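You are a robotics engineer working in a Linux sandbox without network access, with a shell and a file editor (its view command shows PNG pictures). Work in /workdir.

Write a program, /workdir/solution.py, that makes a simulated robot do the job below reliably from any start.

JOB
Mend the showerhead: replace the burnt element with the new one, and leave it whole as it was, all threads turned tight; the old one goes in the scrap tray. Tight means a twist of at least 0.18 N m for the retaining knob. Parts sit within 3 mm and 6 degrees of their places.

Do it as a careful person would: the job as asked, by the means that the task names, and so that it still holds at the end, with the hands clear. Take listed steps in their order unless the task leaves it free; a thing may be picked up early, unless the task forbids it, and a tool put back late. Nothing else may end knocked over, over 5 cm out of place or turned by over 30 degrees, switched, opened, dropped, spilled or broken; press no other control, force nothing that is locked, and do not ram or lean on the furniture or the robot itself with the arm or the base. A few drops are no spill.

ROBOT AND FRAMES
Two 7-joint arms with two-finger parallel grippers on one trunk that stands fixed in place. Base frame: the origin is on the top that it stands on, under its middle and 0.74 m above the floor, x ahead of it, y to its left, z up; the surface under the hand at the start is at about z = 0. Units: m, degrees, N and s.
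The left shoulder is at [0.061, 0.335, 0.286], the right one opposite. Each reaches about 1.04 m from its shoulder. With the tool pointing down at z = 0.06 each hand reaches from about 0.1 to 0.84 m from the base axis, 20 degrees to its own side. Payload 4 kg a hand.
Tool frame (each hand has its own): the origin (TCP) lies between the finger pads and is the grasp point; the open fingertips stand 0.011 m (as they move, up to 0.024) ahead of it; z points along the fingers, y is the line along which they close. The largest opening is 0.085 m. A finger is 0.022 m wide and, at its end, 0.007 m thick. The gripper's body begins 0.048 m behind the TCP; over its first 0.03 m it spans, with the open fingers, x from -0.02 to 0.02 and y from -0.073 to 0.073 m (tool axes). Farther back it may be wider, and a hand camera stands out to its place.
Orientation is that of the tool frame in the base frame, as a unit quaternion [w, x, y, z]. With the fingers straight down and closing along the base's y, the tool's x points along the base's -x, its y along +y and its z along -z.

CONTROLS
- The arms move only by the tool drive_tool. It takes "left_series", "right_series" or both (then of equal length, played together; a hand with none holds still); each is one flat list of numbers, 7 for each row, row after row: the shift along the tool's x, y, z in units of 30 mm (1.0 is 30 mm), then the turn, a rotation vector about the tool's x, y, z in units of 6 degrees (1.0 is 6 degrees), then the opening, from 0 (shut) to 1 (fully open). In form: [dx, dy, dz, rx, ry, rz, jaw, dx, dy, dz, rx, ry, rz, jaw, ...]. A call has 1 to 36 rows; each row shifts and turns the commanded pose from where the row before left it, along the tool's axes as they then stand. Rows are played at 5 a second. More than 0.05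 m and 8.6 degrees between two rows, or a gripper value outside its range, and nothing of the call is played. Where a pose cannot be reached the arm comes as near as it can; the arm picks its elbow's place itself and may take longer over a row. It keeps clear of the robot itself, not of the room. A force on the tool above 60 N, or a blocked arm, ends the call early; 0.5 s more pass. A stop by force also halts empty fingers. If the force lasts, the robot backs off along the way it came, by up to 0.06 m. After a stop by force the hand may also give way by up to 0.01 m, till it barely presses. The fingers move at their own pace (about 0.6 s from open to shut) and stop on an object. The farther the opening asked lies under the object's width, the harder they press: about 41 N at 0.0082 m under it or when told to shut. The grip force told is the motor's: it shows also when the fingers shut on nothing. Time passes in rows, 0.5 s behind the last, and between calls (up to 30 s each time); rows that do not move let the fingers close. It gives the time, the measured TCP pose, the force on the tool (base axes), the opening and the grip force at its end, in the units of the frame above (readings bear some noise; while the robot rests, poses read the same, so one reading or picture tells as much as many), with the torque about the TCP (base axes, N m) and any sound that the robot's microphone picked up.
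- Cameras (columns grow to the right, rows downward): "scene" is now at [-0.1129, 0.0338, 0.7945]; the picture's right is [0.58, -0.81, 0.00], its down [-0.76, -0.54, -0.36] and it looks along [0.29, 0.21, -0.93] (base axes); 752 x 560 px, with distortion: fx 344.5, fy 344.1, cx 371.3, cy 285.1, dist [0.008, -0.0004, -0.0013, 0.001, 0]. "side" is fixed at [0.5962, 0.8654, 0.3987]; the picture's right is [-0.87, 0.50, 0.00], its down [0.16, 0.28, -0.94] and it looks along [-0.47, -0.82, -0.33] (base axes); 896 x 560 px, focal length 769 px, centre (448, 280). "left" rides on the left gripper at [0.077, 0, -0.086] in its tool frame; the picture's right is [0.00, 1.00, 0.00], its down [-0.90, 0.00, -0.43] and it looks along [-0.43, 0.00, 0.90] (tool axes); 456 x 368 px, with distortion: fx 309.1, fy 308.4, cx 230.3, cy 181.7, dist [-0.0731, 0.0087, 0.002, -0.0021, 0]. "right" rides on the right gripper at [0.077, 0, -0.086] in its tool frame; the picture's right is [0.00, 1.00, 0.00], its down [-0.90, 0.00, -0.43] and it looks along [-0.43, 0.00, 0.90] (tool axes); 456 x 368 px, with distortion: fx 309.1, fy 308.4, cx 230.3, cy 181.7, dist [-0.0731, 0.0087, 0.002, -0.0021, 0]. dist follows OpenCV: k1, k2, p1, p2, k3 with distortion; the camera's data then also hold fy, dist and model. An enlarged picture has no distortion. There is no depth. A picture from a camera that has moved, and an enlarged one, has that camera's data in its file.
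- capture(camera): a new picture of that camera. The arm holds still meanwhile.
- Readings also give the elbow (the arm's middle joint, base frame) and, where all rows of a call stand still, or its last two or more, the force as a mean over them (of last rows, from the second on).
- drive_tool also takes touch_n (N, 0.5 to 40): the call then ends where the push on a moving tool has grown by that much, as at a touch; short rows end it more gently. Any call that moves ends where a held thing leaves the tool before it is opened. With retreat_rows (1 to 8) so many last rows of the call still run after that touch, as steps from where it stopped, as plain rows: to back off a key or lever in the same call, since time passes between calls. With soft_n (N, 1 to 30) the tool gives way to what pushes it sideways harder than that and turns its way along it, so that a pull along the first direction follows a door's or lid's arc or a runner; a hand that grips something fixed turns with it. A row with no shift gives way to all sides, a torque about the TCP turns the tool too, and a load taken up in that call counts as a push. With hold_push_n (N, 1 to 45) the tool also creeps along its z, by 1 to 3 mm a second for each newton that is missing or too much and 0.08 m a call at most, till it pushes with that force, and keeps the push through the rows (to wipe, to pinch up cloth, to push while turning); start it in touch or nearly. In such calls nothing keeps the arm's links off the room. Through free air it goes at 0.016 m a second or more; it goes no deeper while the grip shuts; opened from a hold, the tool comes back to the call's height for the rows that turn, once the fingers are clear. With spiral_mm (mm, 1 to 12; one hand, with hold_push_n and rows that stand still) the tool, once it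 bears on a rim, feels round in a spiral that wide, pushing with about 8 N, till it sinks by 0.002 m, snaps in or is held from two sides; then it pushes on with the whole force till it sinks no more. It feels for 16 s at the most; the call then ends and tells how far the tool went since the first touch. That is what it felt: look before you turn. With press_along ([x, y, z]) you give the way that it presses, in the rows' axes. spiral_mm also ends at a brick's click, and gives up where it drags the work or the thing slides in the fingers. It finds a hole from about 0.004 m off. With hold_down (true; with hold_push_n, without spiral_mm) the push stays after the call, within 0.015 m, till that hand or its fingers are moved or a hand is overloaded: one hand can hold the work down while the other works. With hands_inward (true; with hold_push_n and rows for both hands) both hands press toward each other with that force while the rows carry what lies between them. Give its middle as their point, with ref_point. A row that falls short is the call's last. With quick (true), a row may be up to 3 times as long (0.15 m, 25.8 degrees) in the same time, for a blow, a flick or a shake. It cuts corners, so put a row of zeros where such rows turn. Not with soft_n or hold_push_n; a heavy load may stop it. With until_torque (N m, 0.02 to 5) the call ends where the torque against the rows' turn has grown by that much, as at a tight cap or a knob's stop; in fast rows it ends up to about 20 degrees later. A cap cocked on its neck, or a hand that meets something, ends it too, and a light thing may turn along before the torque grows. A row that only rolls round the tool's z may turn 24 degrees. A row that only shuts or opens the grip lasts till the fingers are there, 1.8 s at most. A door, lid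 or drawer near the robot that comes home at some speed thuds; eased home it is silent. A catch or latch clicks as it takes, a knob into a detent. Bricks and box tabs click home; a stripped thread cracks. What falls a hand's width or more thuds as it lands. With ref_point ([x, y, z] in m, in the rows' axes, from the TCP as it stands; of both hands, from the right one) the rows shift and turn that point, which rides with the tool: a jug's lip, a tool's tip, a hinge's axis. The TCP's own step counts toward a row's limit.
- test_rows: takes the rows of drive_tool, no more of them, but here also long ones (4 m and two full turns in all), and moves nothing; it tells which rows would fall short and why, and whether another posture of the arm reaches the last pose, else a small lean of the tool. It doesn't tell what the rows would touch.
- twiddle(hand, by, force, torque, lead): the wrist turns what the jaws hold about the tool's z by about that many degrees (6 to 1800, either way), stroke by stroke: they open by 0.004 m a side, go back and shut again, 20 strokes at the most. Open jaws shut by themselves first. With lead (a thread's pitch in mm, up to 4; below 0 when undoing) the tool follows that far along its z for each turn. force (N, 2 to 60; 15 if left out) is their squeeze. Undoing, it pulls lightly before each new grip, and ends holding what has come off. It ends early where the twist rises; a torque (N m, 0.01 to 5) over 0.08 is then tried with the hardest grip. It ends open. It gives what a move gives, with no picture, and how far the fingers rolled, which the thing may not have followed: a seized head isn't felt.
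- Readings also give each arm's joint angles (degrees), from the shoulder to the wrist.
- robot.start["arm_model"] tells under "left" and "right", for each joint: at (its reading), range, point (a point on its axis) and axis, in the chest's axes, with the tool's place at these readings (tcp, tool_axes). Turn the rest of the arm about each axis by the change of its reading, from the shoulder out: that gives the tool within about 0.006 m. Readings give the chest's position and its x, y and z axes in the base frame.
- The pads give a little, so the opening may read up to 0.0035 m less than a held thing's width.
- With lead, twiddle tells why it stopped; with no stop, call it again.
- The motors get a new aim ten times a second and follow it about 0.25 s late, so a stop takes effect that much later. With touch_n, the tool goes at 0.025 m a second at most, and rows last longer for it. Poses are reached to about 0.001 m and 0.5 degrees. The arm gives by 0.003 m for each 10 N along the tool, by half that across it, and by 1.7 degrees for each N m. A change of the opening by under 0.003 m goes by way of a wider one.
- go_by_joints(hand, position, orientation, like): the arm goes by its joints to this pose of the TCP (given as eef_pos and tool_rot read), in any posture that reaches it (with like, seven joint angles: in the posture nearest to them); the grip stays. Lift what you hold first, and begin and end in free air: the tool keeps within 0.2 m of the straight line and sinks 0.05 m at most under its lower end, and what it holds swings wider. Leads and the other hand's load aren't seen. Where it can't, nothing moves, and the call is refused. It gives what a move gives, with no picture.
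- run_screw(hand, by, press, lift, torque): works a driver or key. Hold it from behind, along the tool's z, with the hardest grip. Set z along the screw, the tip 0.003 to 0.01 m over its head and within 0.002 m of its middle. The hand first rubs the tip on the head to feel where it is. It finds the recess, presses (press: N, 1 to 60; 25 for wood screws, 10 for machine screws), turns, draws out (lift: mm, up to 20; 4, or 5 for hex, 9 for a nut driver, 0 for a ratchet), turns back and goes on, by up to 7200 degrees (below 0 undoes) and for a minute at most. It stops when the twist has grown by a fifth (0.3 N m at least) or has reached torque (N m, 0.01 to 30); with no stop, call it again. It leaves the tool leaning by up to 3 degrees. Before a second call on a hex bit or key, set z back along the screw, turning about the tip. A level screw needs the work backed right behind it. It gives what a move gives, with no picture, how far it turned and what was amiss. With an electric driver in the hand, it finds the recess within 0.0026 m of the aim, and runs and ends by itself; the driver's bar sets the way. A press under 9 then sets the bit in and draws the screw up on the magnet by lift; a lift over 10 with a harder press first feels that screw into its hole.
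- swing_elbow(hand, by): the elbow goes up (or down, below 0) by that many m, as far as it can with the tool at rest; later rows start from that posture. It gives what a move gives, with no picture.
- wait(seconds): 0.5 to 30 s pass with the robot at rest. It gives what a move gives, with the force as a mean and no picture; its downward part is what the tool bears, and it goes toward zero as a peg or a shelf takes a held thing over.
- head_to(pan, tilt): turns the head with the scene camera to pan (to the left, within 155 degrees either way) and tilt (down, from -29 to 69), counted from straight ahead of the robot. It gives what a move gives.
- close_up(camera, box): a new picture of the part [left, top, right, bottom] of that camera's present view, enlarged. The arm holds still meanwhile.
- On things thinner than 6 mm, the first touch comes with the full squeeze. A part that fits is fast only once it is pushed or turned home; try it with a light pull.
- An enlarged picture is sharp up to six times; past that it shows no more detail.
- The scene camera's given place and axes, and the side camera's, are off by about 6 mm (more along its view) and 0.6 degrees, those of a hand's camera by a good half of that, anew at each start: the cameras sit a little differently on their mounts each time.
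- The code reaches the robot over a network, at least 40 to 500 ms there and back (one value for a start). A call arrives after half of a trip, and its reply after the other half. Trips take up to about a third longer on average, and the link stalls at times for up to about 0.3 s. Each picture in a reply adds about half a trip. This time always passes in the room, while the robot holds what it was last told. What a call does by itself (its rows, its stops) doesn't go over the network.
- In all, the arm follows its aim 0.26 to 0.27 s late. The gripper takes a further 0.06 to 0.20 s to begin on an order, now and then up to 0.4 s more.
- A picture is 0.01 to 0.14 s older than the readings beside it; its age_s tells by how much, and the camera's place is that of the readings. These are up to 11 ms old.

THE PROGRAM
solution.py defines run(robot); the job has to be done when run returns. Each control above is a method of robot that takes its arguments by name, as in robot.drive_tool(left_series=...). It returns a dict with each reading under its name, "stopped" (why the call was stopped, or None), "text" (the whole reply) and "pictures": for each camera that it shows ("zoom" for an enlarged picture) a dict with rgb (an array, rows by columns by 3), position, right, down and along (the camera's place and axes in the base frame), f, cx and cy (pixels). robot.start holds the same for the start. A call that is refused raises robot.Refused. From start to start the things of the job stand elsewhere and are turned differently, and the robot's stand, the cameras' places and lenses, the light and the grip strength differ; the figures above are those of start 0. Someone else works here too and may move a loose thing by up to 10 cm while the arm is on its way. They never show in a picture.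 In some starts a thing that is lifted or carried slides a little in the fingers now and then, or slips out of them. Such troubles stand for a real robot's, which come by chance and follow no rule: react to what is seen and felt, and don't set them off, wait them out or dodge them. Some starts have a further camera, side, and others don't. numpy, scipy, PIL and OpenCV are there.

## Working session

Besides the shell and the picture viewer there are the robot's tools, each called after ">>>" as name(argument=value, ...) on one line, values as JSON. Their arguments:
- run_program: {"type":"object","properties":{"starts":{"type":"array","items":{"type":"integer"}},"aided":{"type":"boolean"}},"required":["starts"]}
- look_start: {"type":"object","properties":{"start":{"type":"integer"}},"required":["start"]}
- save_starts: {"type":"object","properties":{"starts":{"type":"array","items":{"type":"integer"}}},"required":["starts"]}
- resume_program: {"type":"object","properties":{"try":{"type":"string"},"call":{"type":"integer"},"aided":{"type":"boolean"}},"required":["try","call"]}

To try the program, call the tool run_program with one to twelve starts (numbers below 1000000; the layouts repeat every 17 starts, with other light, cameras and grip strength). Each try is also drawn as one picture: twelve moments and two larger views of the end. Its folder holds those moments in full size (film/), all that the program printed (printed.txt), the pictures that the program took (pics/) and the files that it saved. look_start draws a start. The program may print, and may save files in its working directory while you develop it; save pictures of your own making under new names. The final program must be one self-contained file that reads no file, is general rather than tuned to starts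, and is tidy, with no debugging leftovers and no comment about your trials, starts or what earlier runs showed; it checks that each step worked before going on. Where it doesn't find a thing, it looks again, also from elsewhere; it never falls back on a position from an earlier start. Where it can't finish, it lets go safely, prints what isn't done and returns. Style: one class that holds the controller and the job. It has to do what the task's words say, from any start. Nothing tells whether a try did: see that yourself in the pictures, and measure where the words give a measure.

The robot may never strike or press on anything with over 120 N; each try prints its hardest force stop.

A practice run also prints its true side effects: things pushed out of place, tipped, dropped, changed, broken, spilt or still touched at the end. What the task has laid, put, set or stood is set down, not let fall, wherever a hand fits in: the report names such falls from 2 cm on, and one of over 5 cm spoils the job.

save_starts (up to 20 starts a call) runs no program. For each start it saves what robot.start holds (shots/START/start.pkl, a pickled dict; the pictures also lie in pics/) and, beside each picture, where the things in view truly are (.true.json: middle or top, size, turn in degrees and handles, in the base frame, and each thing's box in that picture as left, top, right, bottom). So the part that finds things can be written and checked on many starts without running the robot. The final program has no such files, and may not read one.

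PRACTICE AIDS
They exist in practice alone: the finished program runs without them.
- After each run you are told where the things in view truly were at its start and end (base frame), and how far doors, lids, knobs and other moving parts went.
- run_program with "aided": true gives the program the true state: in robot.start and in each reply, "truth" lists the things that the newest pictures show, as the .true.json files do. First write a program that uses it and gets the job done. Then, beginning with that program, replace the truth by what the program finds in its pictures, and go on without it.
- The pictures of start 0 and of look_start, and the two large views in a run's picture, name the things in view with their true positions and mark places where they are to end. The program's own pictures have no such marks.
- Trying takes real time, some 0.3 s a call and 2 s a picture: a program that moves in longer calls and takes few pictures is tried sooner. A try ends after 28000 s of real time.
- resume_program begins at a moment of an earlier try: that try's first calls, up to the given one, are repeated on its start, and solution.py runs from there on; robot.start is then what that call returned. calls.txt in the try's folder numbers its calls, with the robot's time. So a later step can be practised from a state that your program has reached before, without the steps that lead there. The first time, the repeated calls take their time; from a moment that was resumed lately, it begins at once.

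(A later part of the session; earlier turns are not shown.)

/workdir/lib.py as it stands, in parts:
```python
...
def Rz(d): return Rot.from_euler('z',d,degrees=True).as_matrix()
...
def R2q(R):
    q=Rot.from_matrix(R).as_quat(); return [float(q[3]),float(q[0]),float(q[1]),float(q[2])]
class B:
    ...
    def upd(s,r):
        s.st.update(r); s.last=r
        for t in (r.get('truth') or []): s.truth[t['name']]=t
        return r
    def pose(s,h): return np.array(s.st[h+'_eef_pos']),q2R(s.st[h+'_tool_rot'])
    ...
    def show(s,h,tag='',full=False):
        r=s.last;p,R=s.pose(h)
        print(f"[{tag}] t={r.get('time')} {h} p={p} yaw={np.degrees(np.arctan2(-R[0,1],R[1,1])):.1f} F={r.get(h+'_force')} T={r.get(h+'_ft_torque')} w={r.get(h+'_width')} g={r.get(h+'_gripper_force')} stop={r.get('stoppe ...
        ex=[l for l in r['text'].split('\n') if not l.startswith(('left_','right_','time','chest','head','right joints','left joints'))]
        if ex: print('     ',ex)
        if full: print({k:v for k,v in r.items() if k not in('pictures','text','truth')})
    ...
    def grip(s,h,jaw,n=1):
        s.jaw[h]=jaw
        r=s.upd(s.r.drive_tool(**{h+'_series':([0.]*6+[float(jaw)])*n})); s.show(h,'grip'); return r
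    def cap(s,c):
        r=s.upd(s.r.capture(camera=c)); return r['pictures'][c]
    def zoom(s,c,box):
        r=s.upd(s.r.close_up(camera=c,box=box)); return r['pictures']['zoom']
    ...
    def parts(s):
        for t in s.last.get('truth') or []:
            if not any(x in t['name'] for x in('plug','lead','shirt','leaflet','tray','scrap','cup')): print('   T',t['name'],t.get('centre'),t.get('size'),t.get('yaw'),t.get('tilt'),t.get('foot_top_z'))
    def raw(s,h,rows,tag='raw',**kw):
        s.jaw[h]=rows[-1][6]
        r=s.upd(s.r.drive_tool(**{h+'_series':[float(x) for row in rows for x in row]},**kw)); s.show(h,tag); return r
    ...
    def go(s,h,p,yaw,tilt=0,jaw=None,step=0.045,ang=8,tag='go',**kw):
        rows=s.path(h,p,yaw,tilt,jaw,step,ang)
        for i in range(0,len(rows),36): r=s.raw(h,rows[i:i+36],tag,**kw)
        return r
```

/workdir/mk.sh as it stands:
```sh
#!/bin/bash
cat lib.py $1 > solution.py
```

>>> resume_program(try="005_start3", call=18, aided=true)

```text
start 3: the program ran to its end; ended at 96 s after 40 calls; force stops 0; side effects: shower body is still touched; shower nut is still touched; picture: runs/006_start3/film.png
truly, at the start (base frame, m): shower body middle [0.209, 0.107, 0.064], turned -164.0 degrees; spray rose middle [0.175, 0.098, 0.091], turned -164.0 degrees; new element middle [0.217, 0.225, 0.022], turned 133.0 degrees; retaining knob middle [0.175, 0.098, 0.125], turned -164.0 degrees; shower scrap top [0.257, -0.089, 0.004], turned -106.0 degrees; leaflet middle [0.592, 0.078, 0.133], turned -72.0 degrees; small orange t-shirt middle [0.429, 0.43, 0.023]; scrap tray middle [0.257, -0.089, 0.011], turned -106.0 degrees; red plug middle [0.348, 0.545, 0.006], turned 55.0 degrees; red plug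 middle [0.348, 0.583, 0.006], turned -84.0 degrees; red lead middle [0.463, 0.564, 0.002]; black plug middle [0.398, 0.603, 0.006], turned -75.0 degrees; spares tray middle [0.249, 0.356, 0.011], turned -101.0 degrees; black plug middle [0.398, 0.641, 0.006], turned -70.0 degrees; small yellow t-shirt middle [0.424, -0.253, 0.021]; yellow plug middle [0.348, 0.661, 0.006], turned 69.0 degrees
truly, at the end (base frame, m): shower body middle [0.208, 0.106, 0.076], turned -164.0 degrees; spray rose middle [0.176, 0.097, 0.107], turned -164.0 degrees; new element middle [0.217, 0.225, 0.022], turned 133.0 degrees; retaining knob middle [0.18, 0.098, 0.145], turned -70.0 degrees; shower scrap top [0.257, -0.089, 0.004], turned -106.0 degrees; scrap tray middle [0.257, -0.089, 0.011], turned -106.0 degrees; spares tray middle [0.249, 0.356, 0.011], turned -101.0 degrees; leaflet middle [0.592, 0.078, 0.133], turned -72.0 degrees; small orange t-shirt middle [0.429, 0.43, 0.023]; small yellow t-shirt middle [0.424, -0.253, 0.021]; red plug middle [0.348, 0.545, 0.006], turned 55.0 degrees
, -22.8, 100.2, 14.5, 52.0, 125.1]
   T shower body [0.21, 0.108, 0.064] -164.0 0 [0.0, 0.128]
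   T retaining knob [0.175, 0.098, 0.129] 110.0 0 [0.119, 0.138]
[raw] t=81.7 right p=[0.175  0.0984 0.1474] yaw=33.1 F=[0.4, 0.2, -6.2] T=[0.0, 0.22, -0.01] w=0.0317 g=42.9 stop=None q=[59.3, 30.8, -22.8, 99.9, 14.5, 52.4, 124.9]
   T shower body [0.21, 0.108, 0.065] -164.0 0 [0.0, 0.129]
   T retaining knob [0.175, 0.099, 0.129] 110.0 0 [0.12, 0.139]
[raw] t=82.5 right p=[0.175  0.0987 0.1467] yaw=33.1 F=[0.7, -1.1, -0.3] T=[0.04, 0.08, 0.0] w=0.0317 g=42.3 stop=None q=[59.4, 30.8, -22.7, 100.2, 14.7, 52.1, 124.7]
[grip] t=83.5 right p=[0.1749 0.0988 0.1469] yaw=33.1 F=[0.3, 0.4, 0.8] T=[0.01, -0.01, -0.01] w=0.0424 g=0.1 stop=None q=[59.4, 30.7, -22.7, 100.2, 14.7, 52.0, 124.7]
[raw] t=87.1 right p=[0.1753 0.0981 0.1477] yaw=-147.0 F=[0.0, 0.1, 0.2] T=[0.0, -0.01, -0.01] w=0.0424 g=0.1 stop=None q=[90.9, 29.3, 23.2, 101.5, -13.9, 52.1, -28.7]
[grip] t=88.3 right p=[0.1752 0.0982 0.1479] yaw=-146.8 F=[-0.4, 0.7, 0.1] T=[0.0, -0.03, 0.01] w=0.0314 g=42.4 stop=None q=[90.9, 29.3, 23.1, 101.5, -13.8, 52.1, -28.6]
[raw] t=92.0 right p=[0.1754 0.0981 0.1486] yaw=33.0 F=[0.7, 0.3, -1.8] T=[0.04, 0.01, 0.01] w=0.0314 g=42.8 stop=None q=[58.3, 30.7, -24.1, 100.3, 15.3, 52.1, 124.2]
   T shower body [0.21, 0.108, 0.064] -164.0 0 [0.0, 0.128]
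   T retaining knob [0.175, 0.098, 0.129] -70.0 0 [0.12, 0.138]
[raw] t=93.2 right p=[0.175 0.098 0.149] yaw=32.8 F=[1.4, 1.1, -8.4] T=[0.07, -0.03, 0.04] w=0.0314 g=42.4 stop=None q=[58.3, 30.6, -24.1, 100.3, 15.2, 52.2, 124.0]
   T shower body [0.209, 0.108, 0.065] -164.0 0 [0.0, 0.129]
   T retaining knob [0.175, 0.098, 0.13] -70.0 0 [0.121, 0.139]
[raw] t=94.1 right p=[0.1753 0.0986 0.1487] yaw=33.1 F=[2.9, -0.4, -0.9] T=[0.06, -0.02, 0.0] w=0.0314 g=42.9 stop=None q=[58.4, 30.8, -24.1, 100.1, 15.4, 52.3, 124.0]
[raw] t=95.3 right p=[0.1798 0.0979 0.1645] yaw=32.8 F=[10.7, 4.9, -23.7] T=[0.29, 0.06, 0.02] w=0.0314 g=43.2 stop=None q=[58.4, 29.3, -23.2, 98.7, 13.7, 54.9, 125.9]
   T shower body [0.208, 0.106, 0.076] -164.0 6 [0.004, 0.149]
   T retaining knob [0.18, 0.098, 0.145] -70.0 5 [0.134, 0.155]
   T shower body [0.208, 0.106, 0.076] [0.182, 0.11, 0.128] -164.0 6 [0.004, 0.149]
   T spray rose [0.176, 0.097, 0.107] [0.11, 0.11, 0.05] -164.0 6 [0.076, 0.137]
   T new element [0.217, 0.225, 0.022] [0.032, 0.032, 0.044] 133.0 0 [0.0, 0.044]
   T retaining knob [0.18, 0.098, 0.145] [0.032, 0.032, 0.018] -70.0 5 [0.134, 0.155]
```

```bash
cd /workdir; d=$(ls -d runs/* | tail -1); cut -c1-150 $d/printed.txt | grep -v "shower body" | grep -v grip; cat $d/calls.txt | tr '\n' ';'
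```

```text
[raw] t=21.7 right p=[0.1747 0.098  0.1402] yaw=33.1 F=[-0.9, -1.7, -0.2] T=[0.25, 0.03, 0.01] w=0.0315 g=42.7 stop=None q=[59.3, 31.2, -22.6, 100.9, 
   T retaining knob [0.175, 0.098, 0.126] -71.0 0 [0.116, 0.135]
[raw] t=26.3 right p=[0.1749 0.0977 0.14  ] yaw=-147.1 F=[-0.5, -0.5, 0.5] T=[-0.04, 0.0, 0.03] w=0.0426 g=0.0 stop=None q=[92.1, 30.3, 25.1, 102.0, -
[raw] t=31.5 right p=[0.1752 0.0981 0.1409] yaw=33.1 F=[-1.2, -1.0, -2.8] T=[0.17, 0.16, -0.03] w=0.0315 g=42.5 stop=None q=[58.5, 31.3, -23.8, 100.8,
   T retaining knob [0.175, 0.098, 0.126] 110.0 0 [0.117, 0.135]
[raw] t=32.8 right p=[0.1748 0.0979 0.142 ] yaw=33.1 F=[0.4, -0.5, -7.6] T=[0.16, 0.32, 0.02] w=0.0315 g=42.6 stop=None q=[58.4, 31.3, -23.9, 100.7, 1
   T retaining knob [0.175, 0.098, 0.127] 110.0 1 [0.118, 0.136]
[raw] t=33.6 right p=[0.1747 0.0985 0.1408] yaw=33.0 F=[0.1, -1.3, -3.9] T=[0.18, 0.19, 0.01] w=0.0315 g=42.9 stop=None q=[58.6, 31.3, -23.8, 100.8, 1
[raw] t=38.6 right p=[0.1756 0.0976 0.1412] yaw=-147.1 F=[-0.8, -0.2, 0.5] T=[-0.04, -0.04, 0.0] w=0.0424 g=0.0 stop=None q=[92.0, 30.1, 24.7, 102.0, 
[raw] t=43.8 right p=[0.1749 0.0975 0.1423] yaw=33.5 F=[-3.0, -0.6, -0.9] T=[0.15, 0.28, 0.03] w=0.0314 g=43.4 stop=None q=[58.8, 31.0, -23.3, 101.0, 
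   T retaining knob [0.176, 0.098, 0.127] -70.0 0 [0.118, 0.136]
[raw] t=45.0 right p=[0.1755 0.0984 0.1435] yaw=33.2 F=[-0.5, 0.7, -7.4] T=[0.13, 0.28, -0.02] w=0.0314 g=43.0 stop=None q=[58.8, 31.0, -23.2, 100.7, 
   T retaining knob [0.176, 0.099, 0.128] -70.0 1 [0.119, 0.137]
[raw] t=45.8 right p=[0.1749 0.0984 0.1424] yaw=33.2 F=[-0.7, 0.0, -4.0] T=[0.13, 0.17, -0.03] w=0.0314 g=42.7 stop=None q=[59.1, 31.0, -23.1, 100.9, 
[raw] t=51.3 right p=[0.1752 0.0979 0.1429] yaw=-146.9 F=[0.5, -0.4, -0.3] T=[0.01, -0.04, 0.02] w=0.0426 g=0.0 stop=None q=[91.3, 29.7, 23.5, 101.9, 
[raw] t=56.5 right p=[0.1747 0.0982 0.1437] yaw=33.0 F=[-0.7, -1.7, -0.3] T=[0.23, 0.24, 0.0] w=0.0314 g=42.8 stop=None q=[58.9, 30.9, -23.3, 100.7, 1
   T retaining knob [0.175, 0.099, 0.127] 110.0 0 [0.118, 0.137]
[raw] t=57.8 right p=[0.1747 0.0981 0.1445] yaw=32.9 F=[0.0, 0.1, -6.4] T=[0.14, 0.24, -0.01] w=0.0314 g=42.1 stop=None q=[58.9, 30.9, -23.3, 100.7, 1
   T retaining knob [0.175, 0.099, 0.128] 110.0 1 [0.119, 0.137]
[raw] t=58.6 right p=[0.1754 0.0981 0.1438] yaw=32.9 F=[-0.6, -0.6, -2.7] T=[0.21, 0.22, -0.01] w=0.0314 g=42.4 stop=None q=[58.8, 30.9, -23.3, 100.8,
[raw] t=63.2 right p=[0.1757 0.098  0.1448] yaw=-147.1 F=[0.7, 1.0, 0.7] T=[-0.01, 0.02, -0.01] w=0.0429 g=0.0 stop=None q=[91.7, 29.7, 24.7, 101.7, -
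[raw] t=68.3 right p=[0.1748 0.0979 0.1452] yaw=33.0 F=[-1.4, -0.5, -2.6] T=[0.08, 0.13, 0.01] w=0.0316 g=42.7 stop=None q=[58.6, 30.9, -23.8, 100.6, 
   T retaining knob [0.175, 0.098, 0.128] -70.0 0 [0.119, 0.137]
[raw] t=69.6 right p=[0.1749 0.0977 0.1464] yaw=32.9 F=[0.2, 0.4, -8.4] T=[0.08, 0.2, -0.02] w=0.0316 g=42.5 stop=None q=[58.5, 30.9, -23.8, 100.4, 15
   T retaining knob [0.175, 0.098, 0.129] -70.0 0 [0.12, 0.138]
[raw] t=70.4 right p=[0.1747 0.0983 0.1451] yaw=32.9 F=[0.2, -1.3, -3.6] T=[0.22, 0.19, -0.01] w=0.0316 g=42.3 stop=None q=[58.7, 30.9, -23.7, 100.6, 
[raw] t=75.1 right p=[0.1748 0.0984 0.1457] yaw=-147.0 F=[0.2, 0.0, -1.0] T=[0.01, 0.03, -0.04] w=0.0422 g=0.0 stop=None q=[91.1, 29.6, 23.7, 101.5, -
[raw] t=80.5 right p=[0.1749 0.0979 0.1467] yaw=33.2 F=[-0.4, -0.9, -0.9] T=[-0.03, 0.02, -0.07] w=0.0317 g=42.8 stop=None q=[59.2, 30.8, -22.8, 100.2
   T retaining knob [0.175, 0.098, 0.129] 110.0 0 [0.119, 0.138]
[raw] t=81.7 right p=[0.175  0.0984 0.1474] yaw=33.1 F=[0.4, 0.2, -6.2] T=[0.0, 0.22, -0.01] w=0.0317 g=42.9 stop=None q=[59.3, 30.8, -22.8, 99.9, 14.
   T retaining knob [0.175, 0.099, 0.129] 110.0 0 [0.12, 0.139]
[raw] t=82.5 right p=[0.175  0.0987 0.1467] yaw=33.1 F=[0.7, -1.1, -0.3] T=[0.04, 0.08, 0.0] w=0.0317 g=42.3 stop=None q=[59.4, 30.8, -22.7, 100.2, 14
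[raw] t=87.1 right p=[0.1753 0.0981 0.1477] yaw=-147.0 F=[0.0, 0.1, 0.2] T=[0.0, -0.01, -0.01] w=0.0424 g=0.1 stop=None q=[90.9, 29.3, 23.2, 101.5, -1
[raw] t=92.0 right p=[0.1754 0.0981 0.1486] yaw=33.0 F=[0.7, 0.3, -1.8] T=[0.04, 0.01, 0.01] w=0.0314 g=42.8 stop=None q=[58.3, 30.7, -24.1, 100.3, 15
   T retaining knob [0.175, 0.098, 0.129] -70.0 0 [0.12, 0.138]
[raw] t=93.2 right p=[0.175 0.098 0.149] yaw=32.8 F=[1.4, 1.1, -8.4] T=[0.07, -0.03, 0.04] w=0.0314 g=42.4 stop=None q=[58.3, 30.6, -24.1, 100.3, 15.2
   T retaining knob [0.175, 0.098, 0.13] -70.0 0 [0.121, 0.139]
[raw] t=94.1 right p=[0.1753 0.0986 0.1487] yaw=33.1 F=[2.9, -0.4, -0.9] T=[0.06, -0.02, 0.0] w=0.0314 g=42.9 stop=None q=[58.4, 30.8, -24.1, 100.1, 1
[raw] t=95.3 right p=[0.1798 0.0979 0.1645] yaw=32.8 F=[10.7, 4.9, -23.7] T=[0.29, 0.06, 0.02] w=0.0314 g=43.2 stop=None q=[58.4, 29.3, -23.2, 98.7, 1
   T retaining knob [0.18, 0.098, 0.145] -70.0 5 [0.134, 0.155]
   T spray rose [0.176, 0.097, 0.107] [0.11, 0.11, 0.05] -164.0 6 [0.076, 0.137]
   T new element [0.217, 0.225, 0.022] [0.032, 0.032, 0.044] 133.0 0 [0.0, 0.044]
   T retaining knob [0.18, 0.098, 0.145] [0.032, 0.032, 0.018] -70.0 5 [0.134, 0.155]
1 1.6 s drive_tool;2 1.7 s test_rows;3 6.6 s drive_tool;4 6.6 s capture;5 7.9 s drive_tool;6 9.7 s drive_tool;7 10.9 s drive_tool;8 11.1 s capture;9 11.2 s test_rows;10 13.4 s drive_tool;11 14.6 s drive_tool;12 15.6 s drive_tool;13 15.7 s capture;14 16.6 s drive_tool;15 17.4 s drive_tool;16 18.2 s drive_tool;17 19.0 s drive_tool;18 19.8 s drive_tool;19 21.7 s drive_tool;20 22.7 s drive_tool;21 26.3 s drive_tool;22 27.8 s drive_tool;23 31.5 s drive_tool;24 32.8 s drive_tool;25 33.6 s drive_tool;26 35.0 s drive_tool;27 38.6 s drive_tool;28 40.1 s drive_tool;29 43.8 s drive_tool;30 45.0 s drive_tool;31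 45.8 s drive_tool;32 47.7 s drive_tool;33 51.3 s drive_tool;34 52.8 s drive_tool;35 56.5 s drive_tool;36 57.8 s drive_tool;37 58.6 s drive_tool;38 59.6 s drive_tool;39 63.2 s drive_tool;40 64.5 s drive_tool;41 68.3 s drive_tool;42 69.6 s drive_tool;43 70.4 s drive_tool;44 71.5 s drive_tool;45 75.1 s drive_tool;46 76.8 s drive_tool;47 80.5 s drive_tool;48 81.7 s drive_tool;49 82.5 s drive_tool;50 83.5 s drive_tool;51 87.1 s drive_tool;52 88.3 s drive_tool;53 92.0 s drive_tool;54 93.2 s drive_tool;55 94.1 s drive_tool;56 95.3 s drive_tool;57 95.5 s capture;58 95.6 s capture;
```

```bash
cd /workdir; sed -i 's/F={r.get(h+._force.)} T=/F={r.get(h+"_mean force") or r.get(h+"_force")} T=/' lib.py; python3 - <<'E'
s=open('/workdir/lib.py').read()
s=s.replace('''F={r.get(h+"_mean force") or r.get(h+"_force")}''','''F={r.get(h+'_mean force') or r.get(h+'_force')}''')
s=s.replace("q={r.get(h+'_joint angles')}","q={[round(x) for x in r.get(h+'_joint angles',[])]}")
s=s.replace("        if ex: print('     ',ex)","        ex=[l for l in ex if 'joints allow' not in l]\n        if ex: print('     ',ex)")
open('/workdir/lib.py','w').write(s)
E
cat > e5.py <<'E'
def run(robot):
    b=B(robot); h='right'; g='left'
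    b.jaw[g]=0; b.jaw[h]=0
    def kn():
        for t in b.last.get('truth') or []:
            if 'knob' in t['name']: print('   T',t['name'],t.get('centre'),t.get('yaw'),t.get('tilt'),t.get('foot_top_z'))
    b.raw(h,[[0,0,0,0,0,0,0.5],[0,0,0.15,0,0,2.5,0.5]]+[[0,0,0,0,0,2.5,0.5]]*19)
    for k in range(8):
        b.raw(h,[[0]*7]+[[0,0,-0.00104/0.03/20,0,0,-2.5,0]]*20+[[0,0,-0.07,0,0,0,0]]+[[0]*7]*2); kn()
        if b.last[h+'_mean force'][2]>-1.5 : break
        if k==0:
            b.raw(h,[[0,0,0.07,0,0,0,0.5]])
            p,R=b.pose(h); q=list(b.last[h+'_joint angles']); q[6]-=270
            try:
                b.upd(robot.go_by_joints(hand=h,position=list(p),orientation=R2q(R@Rz(270)),like=q)); b.show(h,'gbj')
                b.raw(h,[[0,0,0,0,0,2.5,0.5]]*2)
            except robot.Refused as e:
                print('refused',e); b.raw(h,[[0,0,0,0,0,2.5,0.5]]*20)
        else:
            b.raw(h,[[0,0,0,0,0,0,0.5],[0,0,0.07,0,0,2.5,0.5]]+[[0,0,0,0,0,2.5,0.5]]*19)
    b.raw(h,[[0,0,-0.3,0,0,0,0]]*3,touch_n=6); kn()
    b.cap(h); b.cap('scene'); b.parts()
E
./mk.sh e5.py
```

```text
(no output)
```

>>> resume_program(try="006_start3", call=53, aided=true)

```text
start 3: the program crashed; ended at 93 s after 1 calls; force stops 0; side effects: shower body is still touched; shower nut is still touched; picture: runs/007_start3/film.png
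truly, at the start (base frame, m): shower body middle [0.209, 0.107, 0.064], turned -164.0 degrees; spray rose middle [0.175, 0.098, 0.091], turned -164.0 degrees; new element middle [0.217, 0.225, 0.022], turned 133.0 degrees; retaining knob middle [0.175, 0.098, 0.125], turned -164.0 degrees; shower scrap top [0.257, -0.089, 0.004], turned -106.0 degrees; leaflet middle [0.592, 0.078, 0.133], turned -72.0 degrees; small orange t-shirt middle [0.429, 0.43, 0.023]; scrap tray middle [0.257, -0.089, 0.011], turned -106.0 degrees; red plug middle [0.348, 0.545, 0.006], turned 55.0 degrees; red plug middle [0.348, 0.583, 0.006], turned -84.0 degrees; red lead middle [0.463, 0.564, 0.002]; black plug middle [0.398, 0.603, 0.006], turned -75.0 degrees; spares tray middle [0.249, 0.356, 0.011], turned -101.0 degrees; black plug middle [0.398, 0.641, 0.006], turned -70.0 degrees; small yellow t-shirt middle [0.424, -0.253, 0.021]; yellow plug middle [0.348, 0.661, 0.006], turned 69.0 degrees
truly, at the end (base frame, m): shower body middle [0.21, 0.108, 0.064], turned -164.0 degrees; spray rose middle [0.175, 0.098, 0.091], turned -164.0 degrees; new element middle [0.217, 0.225, 0.022], turned 133.0 degrees; retaining knob middle [0.175, 0.098, 0.129], turned -70.0 degrees; shower scrap top [0.257, -0.089, 0.004], turned -106.0 degrees; scrap tray middle [0.257, -0.089, 0.011], turned -106.0 degrees; spares tray middle [0.249, 0.356, 0.011], turned -101.0 degrees; leaflet middle [0.592, 0.078, 0.133], turned -72.0 degrees; small orange t-shirt middle [0.429, 0.43, 0.023]; small yellow t-shirt middle [0.424, -0.253, 0.021]; red plug middle [0.348, 0.545, 0.006], turned 55.0 degrees
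Traceback (most recent call last):
  File "solution.py", line 88, in run
    b.raw(h,[[0,0,0,0,0,0,0.5],[0,0,0.15,0,0,2.5,0.5]]+[[0,0,0,0,0,2.5,0.5]]*19)
    ~~~~~^^^^^^^^^^^^^^^^^^^^^^^^^^^^^^^^^^^^^^^^^^^^^^^^^^^^^^^^^^^^^^^^^^^^^^^
  File "solution.py", line 60, in raw
    r=s.upd(s.r.drive_tool(**{h+'_series':[float(x) for row in rows for x in row]},**kw)); s.show(h,tag); return r
            ~~~~~~~~~~~~~~^^^^^^^^^^^^^^^^^^^^^^^^^^^^^^^^^^^^^^^^^^^^^^^^^^^^^^^^^^^^^^
Refused: row 2 steps farther than a row can; nothing moved
```

```bash
cd /workdir; d=$(ls -d runs/* | tail -1); cut -c1-200 $d/printed.txt
```

```text
Traceback (most recent call last):
  File "solution.py", line 88, in run
    b.raw(h,[[0,0,0,0,0,0,0.5],[0,0,0.15,0,0,2.5,0.5]]+[[0,0,0,0,0,2.5,0.5]]*19)
    ~~~~~^^^^^^^^^^^^^^^^^^^^^^^^^^^^^^^^^^^^^^^^^^^^^^^^^^^^^^^^^^^^^^^^^^^^^^^
  File "solution.py", line 60, in raw
    r=s.upd(s.r.drive_tool(**{h+'_series':[float(x) for row in rows for x in row]},**kw)); s.show(h,tag); return r
            ~~~~~~~~~~~~~~^^^^^^^^^^^^^^^^^^^^^^^^^^^^^^^^^^^^^^^^^^^^^^^^^^^^^^^^^^^^^^
Refused: row 2 steps farther than a row can; nothing moved
```

```bash
cd /workdir; sed -i 's/\[\[0,0,0,0,0,0,0.5\],\[0,0,0.15,0,0,2.5,0.5\]\]+\[\[0,0,0,0,0,2.5,0.5\]\]\*19/[[0,0,0,0,0,0,0.5],[0,0,0.15,0,0,0,0.5]]+[[0,0,0,0,0,2.5,0.5]]*20/; s/\[\[0,0,0,0,0,0,0.5\],\[0,0,0.07,0,0,2.5,0.5\]\]+\[\[0,0,0,0,0,2.5,0.5\]\]\*19/[[0,0,0,0,0,0,0.5],[0,0,0.07,0,0,0,0.5]]+[[0,0,0,0,0,2.5,0.5]]*20/' e5.py; grep -n "2.5" e5.py; ./mk.sh e5.py
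```

```text
7:    b.raw(h,[[0,0,0,0,0,0,0.5],[0,0,0.15,0,0,0,0.5]]+[[0,0,0,0,0,2.5,0.5]]*20)
9:        b.raw(h,[[0]*7]+[[0,0,-0.00104/0.03/20,0,0,-2.5,0]]*20+[[0,0,-0.07,0,0,0,0]]+[[0]*7]*2); kn()
16:                b.raw(h,[[0,0,0,0,0,2.5,0.5]]*2)
18:                print('refused',e); b.raw(h,[[0,0,0,0,0,2.5,0.5]]*20)
20:            b.raw(h,[[0,0,0,0,0,0,0.5],[0,0,0.07,0,0,0,0.5]]+[[0,0,0,0,0,2.5,0.5]]*20)
```

>>> resume_program(try="006_start3", call=53, aided=true)

```text
start 3: the program ran to its end; ended at 154 s after 13 calls; force stops 0; side effects: shower body is still touched; shower nut is still touched; picture: runs/008_start3/film.png
truly, at the start (base frame, m): shower body middle [0.209, 0.107, 0.064], turned -164.0 degrees; spray rose middle [0.175, 0.098, 0.091], turned -164.0 degrees; new element middle [0.217, 0.225, 0.022], turned 133.0 degrees; retaining knob middle [0.175, 0.098, 0.125], turned -164.0 degrees; shower scrap top [0.257, -0.089, 0.004], turned -106.0 degrees; leaflet middle [0.592, 0.078, 0.133], turned -72.0 degrees; small orange t-shirt middle [0.429, 0.43, 0.023]; scrap tray middle [0.257, -0.089, 0.011], turned -106.0 degrees; red plug middle [0.348, 0.545, 0.006], turned 55.0 degrees; red plug middle [0.348, 0.583, 0.006], turned -84.0 degrees; red lead middle [0.463, 0.564, 0.002]; black plug middle [0.398, 0.603, 0.006], turned -75.0 degrees; spares tray middle [0.249, 0.356, 0.011], turned -101.0 degrees; black plug middle [0.398, 0.641, 0.006], turned -70.0 degrees; small yellow t-shirt middle [0.424, -0.253, 0.021]; yellow plug middle [0.348, 0.661, 0.006], turned 69.0 degrees
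truly, at the end (base frame, m): shower body middle [0.21, 0.108, 0.064], turned -164.0 degrees; spray rose middle [0.175, 0.098, 0.091], turned -164.0 degrees; new element middle [0.217, 0.225, 0.022], turned 133.0 degrees; retaining knob middle [0.175, 0.098, 0.163], turned 50.0 degrees; shower scrap top [0.257, -0.089, 0.004], turned -106.0 degrees; scrap tray middle [0.257, -0.089, 0.011], turned -106.0 degrees; spares tray middle [0.249, 0.356, 0.011], turned -101.0 degrees; leaflet middle [0.592, 0.078, 0.133], turned -72.0 degrees; small orange t-shirt middle [0.429, 0.43, 0.023]; small yellow t-shirt middle [0.424, -0.253, 0.021]; red plug middle [0.348, 0.545, 0.006], turned 55.0 degrees
[raw] t=98.3 right p=[0.1751 0.098  0.1444] yaw=93.1 F=[0.1, -0.9, -0.5] T=[0.01, -0.03, -0.01] w=0.0423 g=0.0 stop=None q=[112, 38, 58, 103, -37, 60, -127]
[raw] t=104.4 right p=[0.1753 0.0978 0.1459] yaw=33.2 F=[0.44, 0.58, -6.87] T=[-0.07, 0.02, 0.02] w=0.0314 g=43.2 stop=None q=[44, 38, -49, 100, 33, 58, 108]
   T retaining knob [0.175, 0.098, 0.131] -130.0 0 [0.121, 0.14]
[raw] t=105.9 right p=[0.1751 0.098  0.1461] yaw=33.2 F=[0.7, 0.2, 0.5] T=[0.0, 0.02, 0.0] w=0.0425 g=0.0 stop=None q=[44, 38, -49, 100, 33, 58, 108]
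[gbj] t=120.1 right p=[0.1749 0.098  0.1457] yaw=123.4 F=[0.0, -0.2, -0.3] T=[0.01, 0.04, 0.04] w=0.0425 g=0.0 stop=None q=[46, 36, -44, 100, 30, 57, -159]
[raw] t=121.1 right p=[0.175  0.0978 0.1462] yaw=92.9 F=[-0.7, -0.8, 0.8] T=[-0.02, -0.01, 0.0] w=0.0425 g=0.1 stop=None q=[60, 31, -22, 100, 14, 52, -175]
[raw] t=127.3 right p=[0.1757 0.0981 0.1479] yaw=33.4 F=[0.35, 0.7, -7.49] T=[0.01, 0.05, 0.05] w=0.0318 g=42.9 stop=None q=[33, 68, -94, 99, 68, 90, 80]
   T retaining knob [0.175, 0.098, 0.132] 170.0 0 [0.123, 0.141]
[raw] t=133.6 right p=[0.1753 0.098  0.1485] yaw=93.1 F=[-0.9, 0.2, 0.2] T=[-0.01, 0.02, -0.02] w=0.0428 g=0.0 stop=None q=[110, 36, 54, 102, -33, 59, -130]
[raw] t=139.9 right p=[0.1753 0.0978 0.1502] yaw=33.1 F=[0.36, 0.86, -6.56] T=[0.09, 0.12, -0.03] w=0.0315 g=42.4 stop=None q=[43, 38, -50, 99, 34, 59, 108]
   T retaining knob [0.175, 0.098, 0.133] 110.0 0 [0.123, 0.142]
[raw] t=146.1 right p=[0.1751 0.0981 0.1503] yaw=92.8 F=[-0.7, 0.0, 0.2] T=[-0.01, -0.02, 0.03] w=0.0426 g=0.0 stop=None q=[107, 35, 49, 102, -30, 58, -133]
[raw] t=152.3 right p=[0.1754 0.0978 0.1537] yaw=33.2 F=[-0.27, 0.22, -0.26] T=[-0.04, 0.02, -0.01] w=0.0315 g=42.0 stop=None q=[43, 38, -51, 99, 34, 60, 108]
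   T retaining knob [0.175, 0.098, 0.136] 50.0 1 [0.127, 0.145]
[raw] t=154.1 right p=[0.1748 0.0977 0.1814] yaw=33.2 F=[0.6, -0.1, 0.2] T=[0.0, -0.01, -0.01] w=0.0315 g=42.3 stop=None q=[42, 36, -53, 97, 32, 64, 109]
   T retaining knob [0.175, 0.097, 0.164] 50.0 1 [0.154, 0.173]
   T shower body [0.21, 0.108, 0.064] [0.182, 0.11, 0.128] -164.0 0 [0.0, 0.128]
   T spray rose [0.175, 0.098, 0.091] [0.11, 0.11, 0.05] -164.0 0 [0.066, 0.116]
   T new element [0.217, 0.225, 0.022] [0.032, 0.032, 0.044] 133.0 0 [0.0, 0.044]
   T retaining knob [0.175, 0.098, 0.163] [0.032, 0.032, 0.018] 50.0 1 [0.154, 0.173]
```

```bash
cd /workdir; d=$(ls -d runs/* | tail -1); cut -c1-200 $d/printed.txt
```

```text
[raw] t=98.3 right p=[0.1751 0.098  0.1444] yaw=93.1 F=[0.1, -0.9, -0.5] T=[0.01, -0.03, -0.01] w=0.0423 g=0.0 stop=None q=[112, 38, 58, 103, -37, 60, -127]
[raw] t=104.4 right p=[0.1753 0.0978 0.1459] yaw=33.2 F=[0.44, 0.58, -6.87] T=[-0.07, 0.02, 0.02] w=0.0314 g=43.2 stop=None q=[44, 38, -49, 100, 33, 58, 108]
   T retaining knob [0.175, 0.098, 0.131] -130.0 0 [0.121, 0.14]
[raw] t=105.9 right p=[0.1751 0.098  0.1461] yaw=33.2 F=[0.7, 0.2, 0.5] T=[0.0, 0.02, 0.0] w=0.0425 g=0.0 stop=None q=[44, 38, -49, 100, 33, 58, 108]
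[gbj] t=120.1 right p=[0.1749 0.098  0.1457] yaw=123.4 F=[0.0, -0.2, -0.3] T=[0.01, 0.04, 0.04] w=0.0425 g=0.0 stop=None q=[46, 36, -44, 100, 30, 57, -159]
[raw] t=121.1 right p=[0.175  0.0978 0.1462] yaw=92.9 F=[-0.7, -0.8, 0.8] T=[-0.02, -0.01, 0.0] w=0.0425 g=0.1 stop=None q=[60, 31, -22, 100, 14, 52, -175]
[raw] t=127.3 right p=[0.1757 0.0981 0.1479] yaw=33.4 F=[0.35, 0.7, -7.49] T=[0.01, 0.05, 0.05] w=0.0318 g=42.9 stop=None q=[33, 68, -94, 99, 68, 90, 80]
   T retaining knob [0.175, 0.098, 0.132] 170.0 0 [0.123, 0.141]
[raw] t=133.6 right p=[0.1753 0.098  0.1485] yaw=93.1 F=[-0.9, 0.2, 0.2] T=[-0.01, 0.02, -0.02] w=0.0428 g=0.0 stop=None q=[110, 36, 54, 102, -33, 59, -130]
[raw] t=139.9 right p=[0.1753 0.0978 0.1502] yaw=33.1 F=[0.36, 0.86, -6.56] T=[0.09, 0.12, -0.03] w=0.0315 g=42.4 stop=None q=[43, 38, -50, 99, 34, 59, 108]
   T retaining knob [0.175, 0.098, 0.133] 110.0 0 [0.123, 0.142]
[raw] t=146.1 right p=[0.1751 0.0981 0.1503] yaw=92.8 F=[-0.7, 0.0, 0.2] T=[-0.01, -0.02, 0.03] w=0.0426 g=0.0 stop=None q=[107, 35, 49, 102, -30, 58, -133]
[raw] t=152.3 right p=[0.1754 0.0978 0.1537] yaw=33.2 F=[-0.27, 0.22, -0.26] T=[-0.04, 0.02, -0.01] w=0.0315 g=42.0 stop=None q=[43, 38, -51, 99, 34, 60, 108]
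   T retaining knob [0.175, 0.098, 0.136] 50.0 1 [0.127, 0.145]
[raw] t=154.1 right p=[0.1748 0.0977 0.1814] yaw=33.2 F=[0.6, -0.1, 0.2] T=[0.0, -0.01, -0.01] w=0.0315 g=42.3 stop=None q=[42, 36, -53, 97, 32, 64, 109]
   T retaining knob [0.175, 0.097, 0.164] 50.0 1 [0.154, 0.173]
   T shower body [0.21, 0.108, 0.064] [0.182, 0.11, 0.128] -164.0 0 [0.0, 0.128]
   T spray rose [0.175, 0.098, 0.091] [0.11, 0.11, 0.05] -164.0 0 [0.066, 0.116]
   T new element [0.217, 0.225, 0.022] [0.032, 0.032, 0.044] 133.0 0 [0.0, 0.044]
   T retaining knob [0.175, 0.098, 0.163] [0.032, 0.032, 0.018] 50.0 1 [0.154, 0.173]
```

```bash
cd /workdir; tail -3 runs/008_start3/calls.txt; cat > e6.py <<'E'
def run(robot):
    b=B(robot); h='right'; g='left'
    b.jaw[g]=0; b.jaw[h]=0
    c=np.array([0.175,0.098])
    def place(xy,yaw,zt,ztravel,op):
        b.go(h,[*xy,ztravel],yaw)
        b.go(h,[*xy,zt+0.008],yaw)
        b.go(h,[*xy,zt-0.006],yaw,step=0.004,touch_n=3,tag='touch')
        b.raw(h,[[0]*6+[op]]*2,'open')
        b.go(h,[*xy,zt+0.07],yaw)
        b.cap(h); b.parts()
        b.go(h,[*xy,0.2],yaw)
    place((0.32,0.01),0,0.027,0.19,0.55)
    spots=[((0.11,-0.04),150),((0.385,-0.03),0),((0.39,-0.125),0)]
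    for k in range(3):
        b.go(h,[*c,0.19],-30,jaw=0.8)
        b.cap(h); b.parts(); b.zoom(h,[120,90,340,300])
        on=[t for t in b.last['truth'] if 'foot_top_z' in t and np.hypot(*(np.array(t['centre'][:2])-c))<0.01 and 'body' not in t['name']]
        t=max(on,key=lambda t:t['foot_top_z'][1]); print('PICK',t)
        z0,z1=t['foot_top_z']; z=z1+0.022-(0.009 if k<2 else 0.016)
        op=0.55 if k<2 else min(1,(t['size'][0]+0.014)/0.085)
        b.go(h,[*c,z+0.02],-30,jaw=op)
        b.go(h,[*c,z],-30,step=0.005,touch_n=5)
        b.cap(h)
        b.grip(h,0)
        z=b.pose(h)[0][2]
        b.go(h,[*c,z+0.01],-30,step=0.005)
        b.go(h,[*c,z+0.128-z0+0.012],-30,step=0.015)
        b.cap(h); b.parts(); b.zoom('scene',[150,130,390,380])
        place(*spots[k],z-z0,b.pose(h)[0][2],op)
    b.go(h,[*c,0.19],-30,jaw=0.8)
    b.cap(h); b.parts(); b.zoom(h,[120,90,340,300]); b.zoom('scene',[170,200,350,370])
E
./mk.sh e6.py
```

```text
64 154.1 s drive_tool
65 154.2 s capture
66 154.3 s capture
```

>>> resume_program(try="008_start3", call=66, aided=true)

```text
start 3: the program ran to its end; ended at 226 s after 65 calls; force stops 0; side effects: shower body is still touched; picture: runs/009_start3/film.png
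truly, at the start (base frame, m): shower body middle [0.209, 0.107, 0.064], turned -164.0 degrees; spray rose middle [0.175, 0.098, 0.091], turned -164.0 degrees; new element middle [0.217, 0.225, 0.022], turned 133.0 degrees; retaining knob middle [0.175, 0.098, 0.125], turned -164.0 degrees; shower scrap top [0.257, -0.089, 0.004], turned -106.0 degrees; leaflet middle [0.592, 0.078, 0.133], turned -72.0 degrees; small orange t-shirt middle [0.429, 0.43, 0.023]; scrap tray middle [0.257, -0.089, 0.011], turned -106.0 degrees; red plug middle [0.348, 0.545, 0.006], turned 55.0 degrees; red plug middle [0.348, 0.583, 0.006], turned -84.0 degrees; red lead middle [0.463, 0.564, 0.002]; black plug middle [0.398, 0.603, 0.006], turned -75.0 degrees; spares tray middle [0.249, 0.356, 0.011], turned -101.0 degrees; black plug middle [0.398, 0.641, 0.006], turned -70.0 degrees; small yellow t-shirt middle [0.424, -0.253, 0.021]; yellow plug middle [0.348, 0.661, 0.006], turned 69.0 degrees
truly, at the end (base frame, m): shower body middle [0.21, 0.108, 0.064], turned -163.0 degrees; heating chamber middle [0.39, -0.124, 0.026], turned -131.0 degrees; strainer disc middle [0.385, -0.029, 0.008], turned -133.0 degrees; spray rose middle [0.109, -0.039, 0.025], turned 24.0 degrees; new element middle [0.217, 0.225, 0.022], turned 133.0 degrees; retaining knob middle [0.322, 0.008, 0.009], turned 12.0 degrees; burnt element middle [0.176, 0.098, 0.052], turned -163.0 degrees; shower scrap top [0.257, -0.089, 0.004], turned -106.0 degrees; scrap tray middle [0.257, -0.089, 0.011], turned -106.0 degrees; spares tray middle [0.249, 0.356, 0.011], turned -101.0 degrees; leaflet middle [0.592, 0.078, 0.133], turned -72.0 degrees; small orange t-shirt middle [0.429, 0.43, 0.023];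 small yellow t-shirt middle [0.424, -0.253, 0.021]; red plug middle [0.348, 0.545, 0.006], turned 55.0 degrees
[0.0, 0.01, -0.01] w=0.0479 g=43.1 stop=None q=[23, 18, -11, 106, 4, 56, 144]
[go] t=217.8 right p=[ 0.39   -0.1264  0.067 ] yaw=-0.1 F=[0.0, -0.2, 0.6] T=[0.0, 0.02, -0.01] w=0.0479 g=42.2 stop=None q=[26, 32, -8, 116, 8, 32, 140]
[touch] t=219.2 right p=[ 0.3902 -0.1242  0.0593] yaw=0.2 F=[-0.2, 0.3, -0.3] T=[0.03, -0.01, 0.04] w=0.0479 g=43.1 stop=stopped in row 4 (right hand): the force on the tool changed by as much as was asked; the commanded pose now lies on the row's line, as far along as the tool got q=[26, 33, -8, 116, 8, 31, 140]
      ["stopped in row 4 (right hand): the force on the tool changed by as much as was asked; the commanded pose now lies on the row's line, as far along as the tool got"]
[open] t=220.4 right p=[ 0.3902 -0.1242  0.0593] yaw=0.2 F=[0.05, -0.01, 0.14] T=[-0.02, 0.01, 0.02] w=0.0619 g=0.0 stop=None q=[26, 33, -8, 116, 8, 31, 140]
[go] t=221.6 right p=[ 0.3903 -0.1257  0.1292] yaw=0.2 F=[0.4, 0.8, -0.7] T=[-0.02, 0.02, 0.0] w=0.0619 g=0.0 stop=None q=[23, 25, -11, 112, 7, 43, 142]
   T shower body [0.21, 0.108, 0.064] [0.182, 0.11, 0.128] -163.0 0 [0.0, 0.128]
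   T heating chamber [0.39, -0.124, 0.026] [0.048, 0.048, 0.052] -131.0 0 [0.0, 0.052]
   T strainer disc [0.385, -0.029, 0.008] [0.086, 0.086, 0.016] -133.0 0 [0.0, 0.016]
   T spray rose [0.109, -0.039, 0.025] [0.11, 0.11, 0.05] 24.0 0 [0.0, 0.05]
   T new element [0.217, 0.225, 0.022] [0.032, 0.032, 0.044] 133.0 0 [0.0, 0.044]
   T retaining knob [0.322, 0.008, 0.009] [0.032, 0.032, 0.018] 12.0 0 [0.0, 0.018]
   T burnt element [0.176, 0.098, 0.052] [0.032, 0.032, 0.044] -163.0 0 [0.03, 0.074]
[go] t=222.8 right p=[ 0.3897 -0.1255  0.2006] yaw=-0.2 F=[0.8, 0.3, 0.1] T=[-0.03, 0.01, 0.02] w=0.0619 g=0.1 stop=None q=[22, 18, -13, 106, 5, 56, 143]
[go] t=225.6 right p=[0.174  0.098  0.1912] yaw=-29.5 F=[-0.2, 0.1, -0.1] T=[0.03, 0.0, 0.02] w=0.0689 g=0.0 stop=None q=[65, 26, -13, 97, 6, 58, 70]
   T shower body [0.21, 0.108, 0.064] [0.182, 0.11, 0.128] -163.0 0 [0.0, 0.128]
   T heating chamber [0.39, -0.124, 0.026] [0.048, 0.048, 0.052] -131.0 0 [0.0, 0.052]
   T strainer disc [0.385, -0.029, 0.008] [0.086, 0.086, 0.016] -133.0 0 [0.0, 0.016]
   T spray rose [0.109, -0.039, 0.025] [0.11, 0.11, 0.05] 24.0 0 [0.0, 0.05]
   T new element [0.217, 0.225, 0.022] [0.032, 0.032, 0.044] 133.0 0 [0.0, 0.044]
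   T retaining knob [0.322, 0.008, 0.009] [0.032, 0.032, 0.018] 12.0 0 [0.0, 0.018]
   T burnt element [0.176, 0.098, 0.052] [0.032, 0.032, 0.044] -163.0 0 [0.03, 0.074]
```

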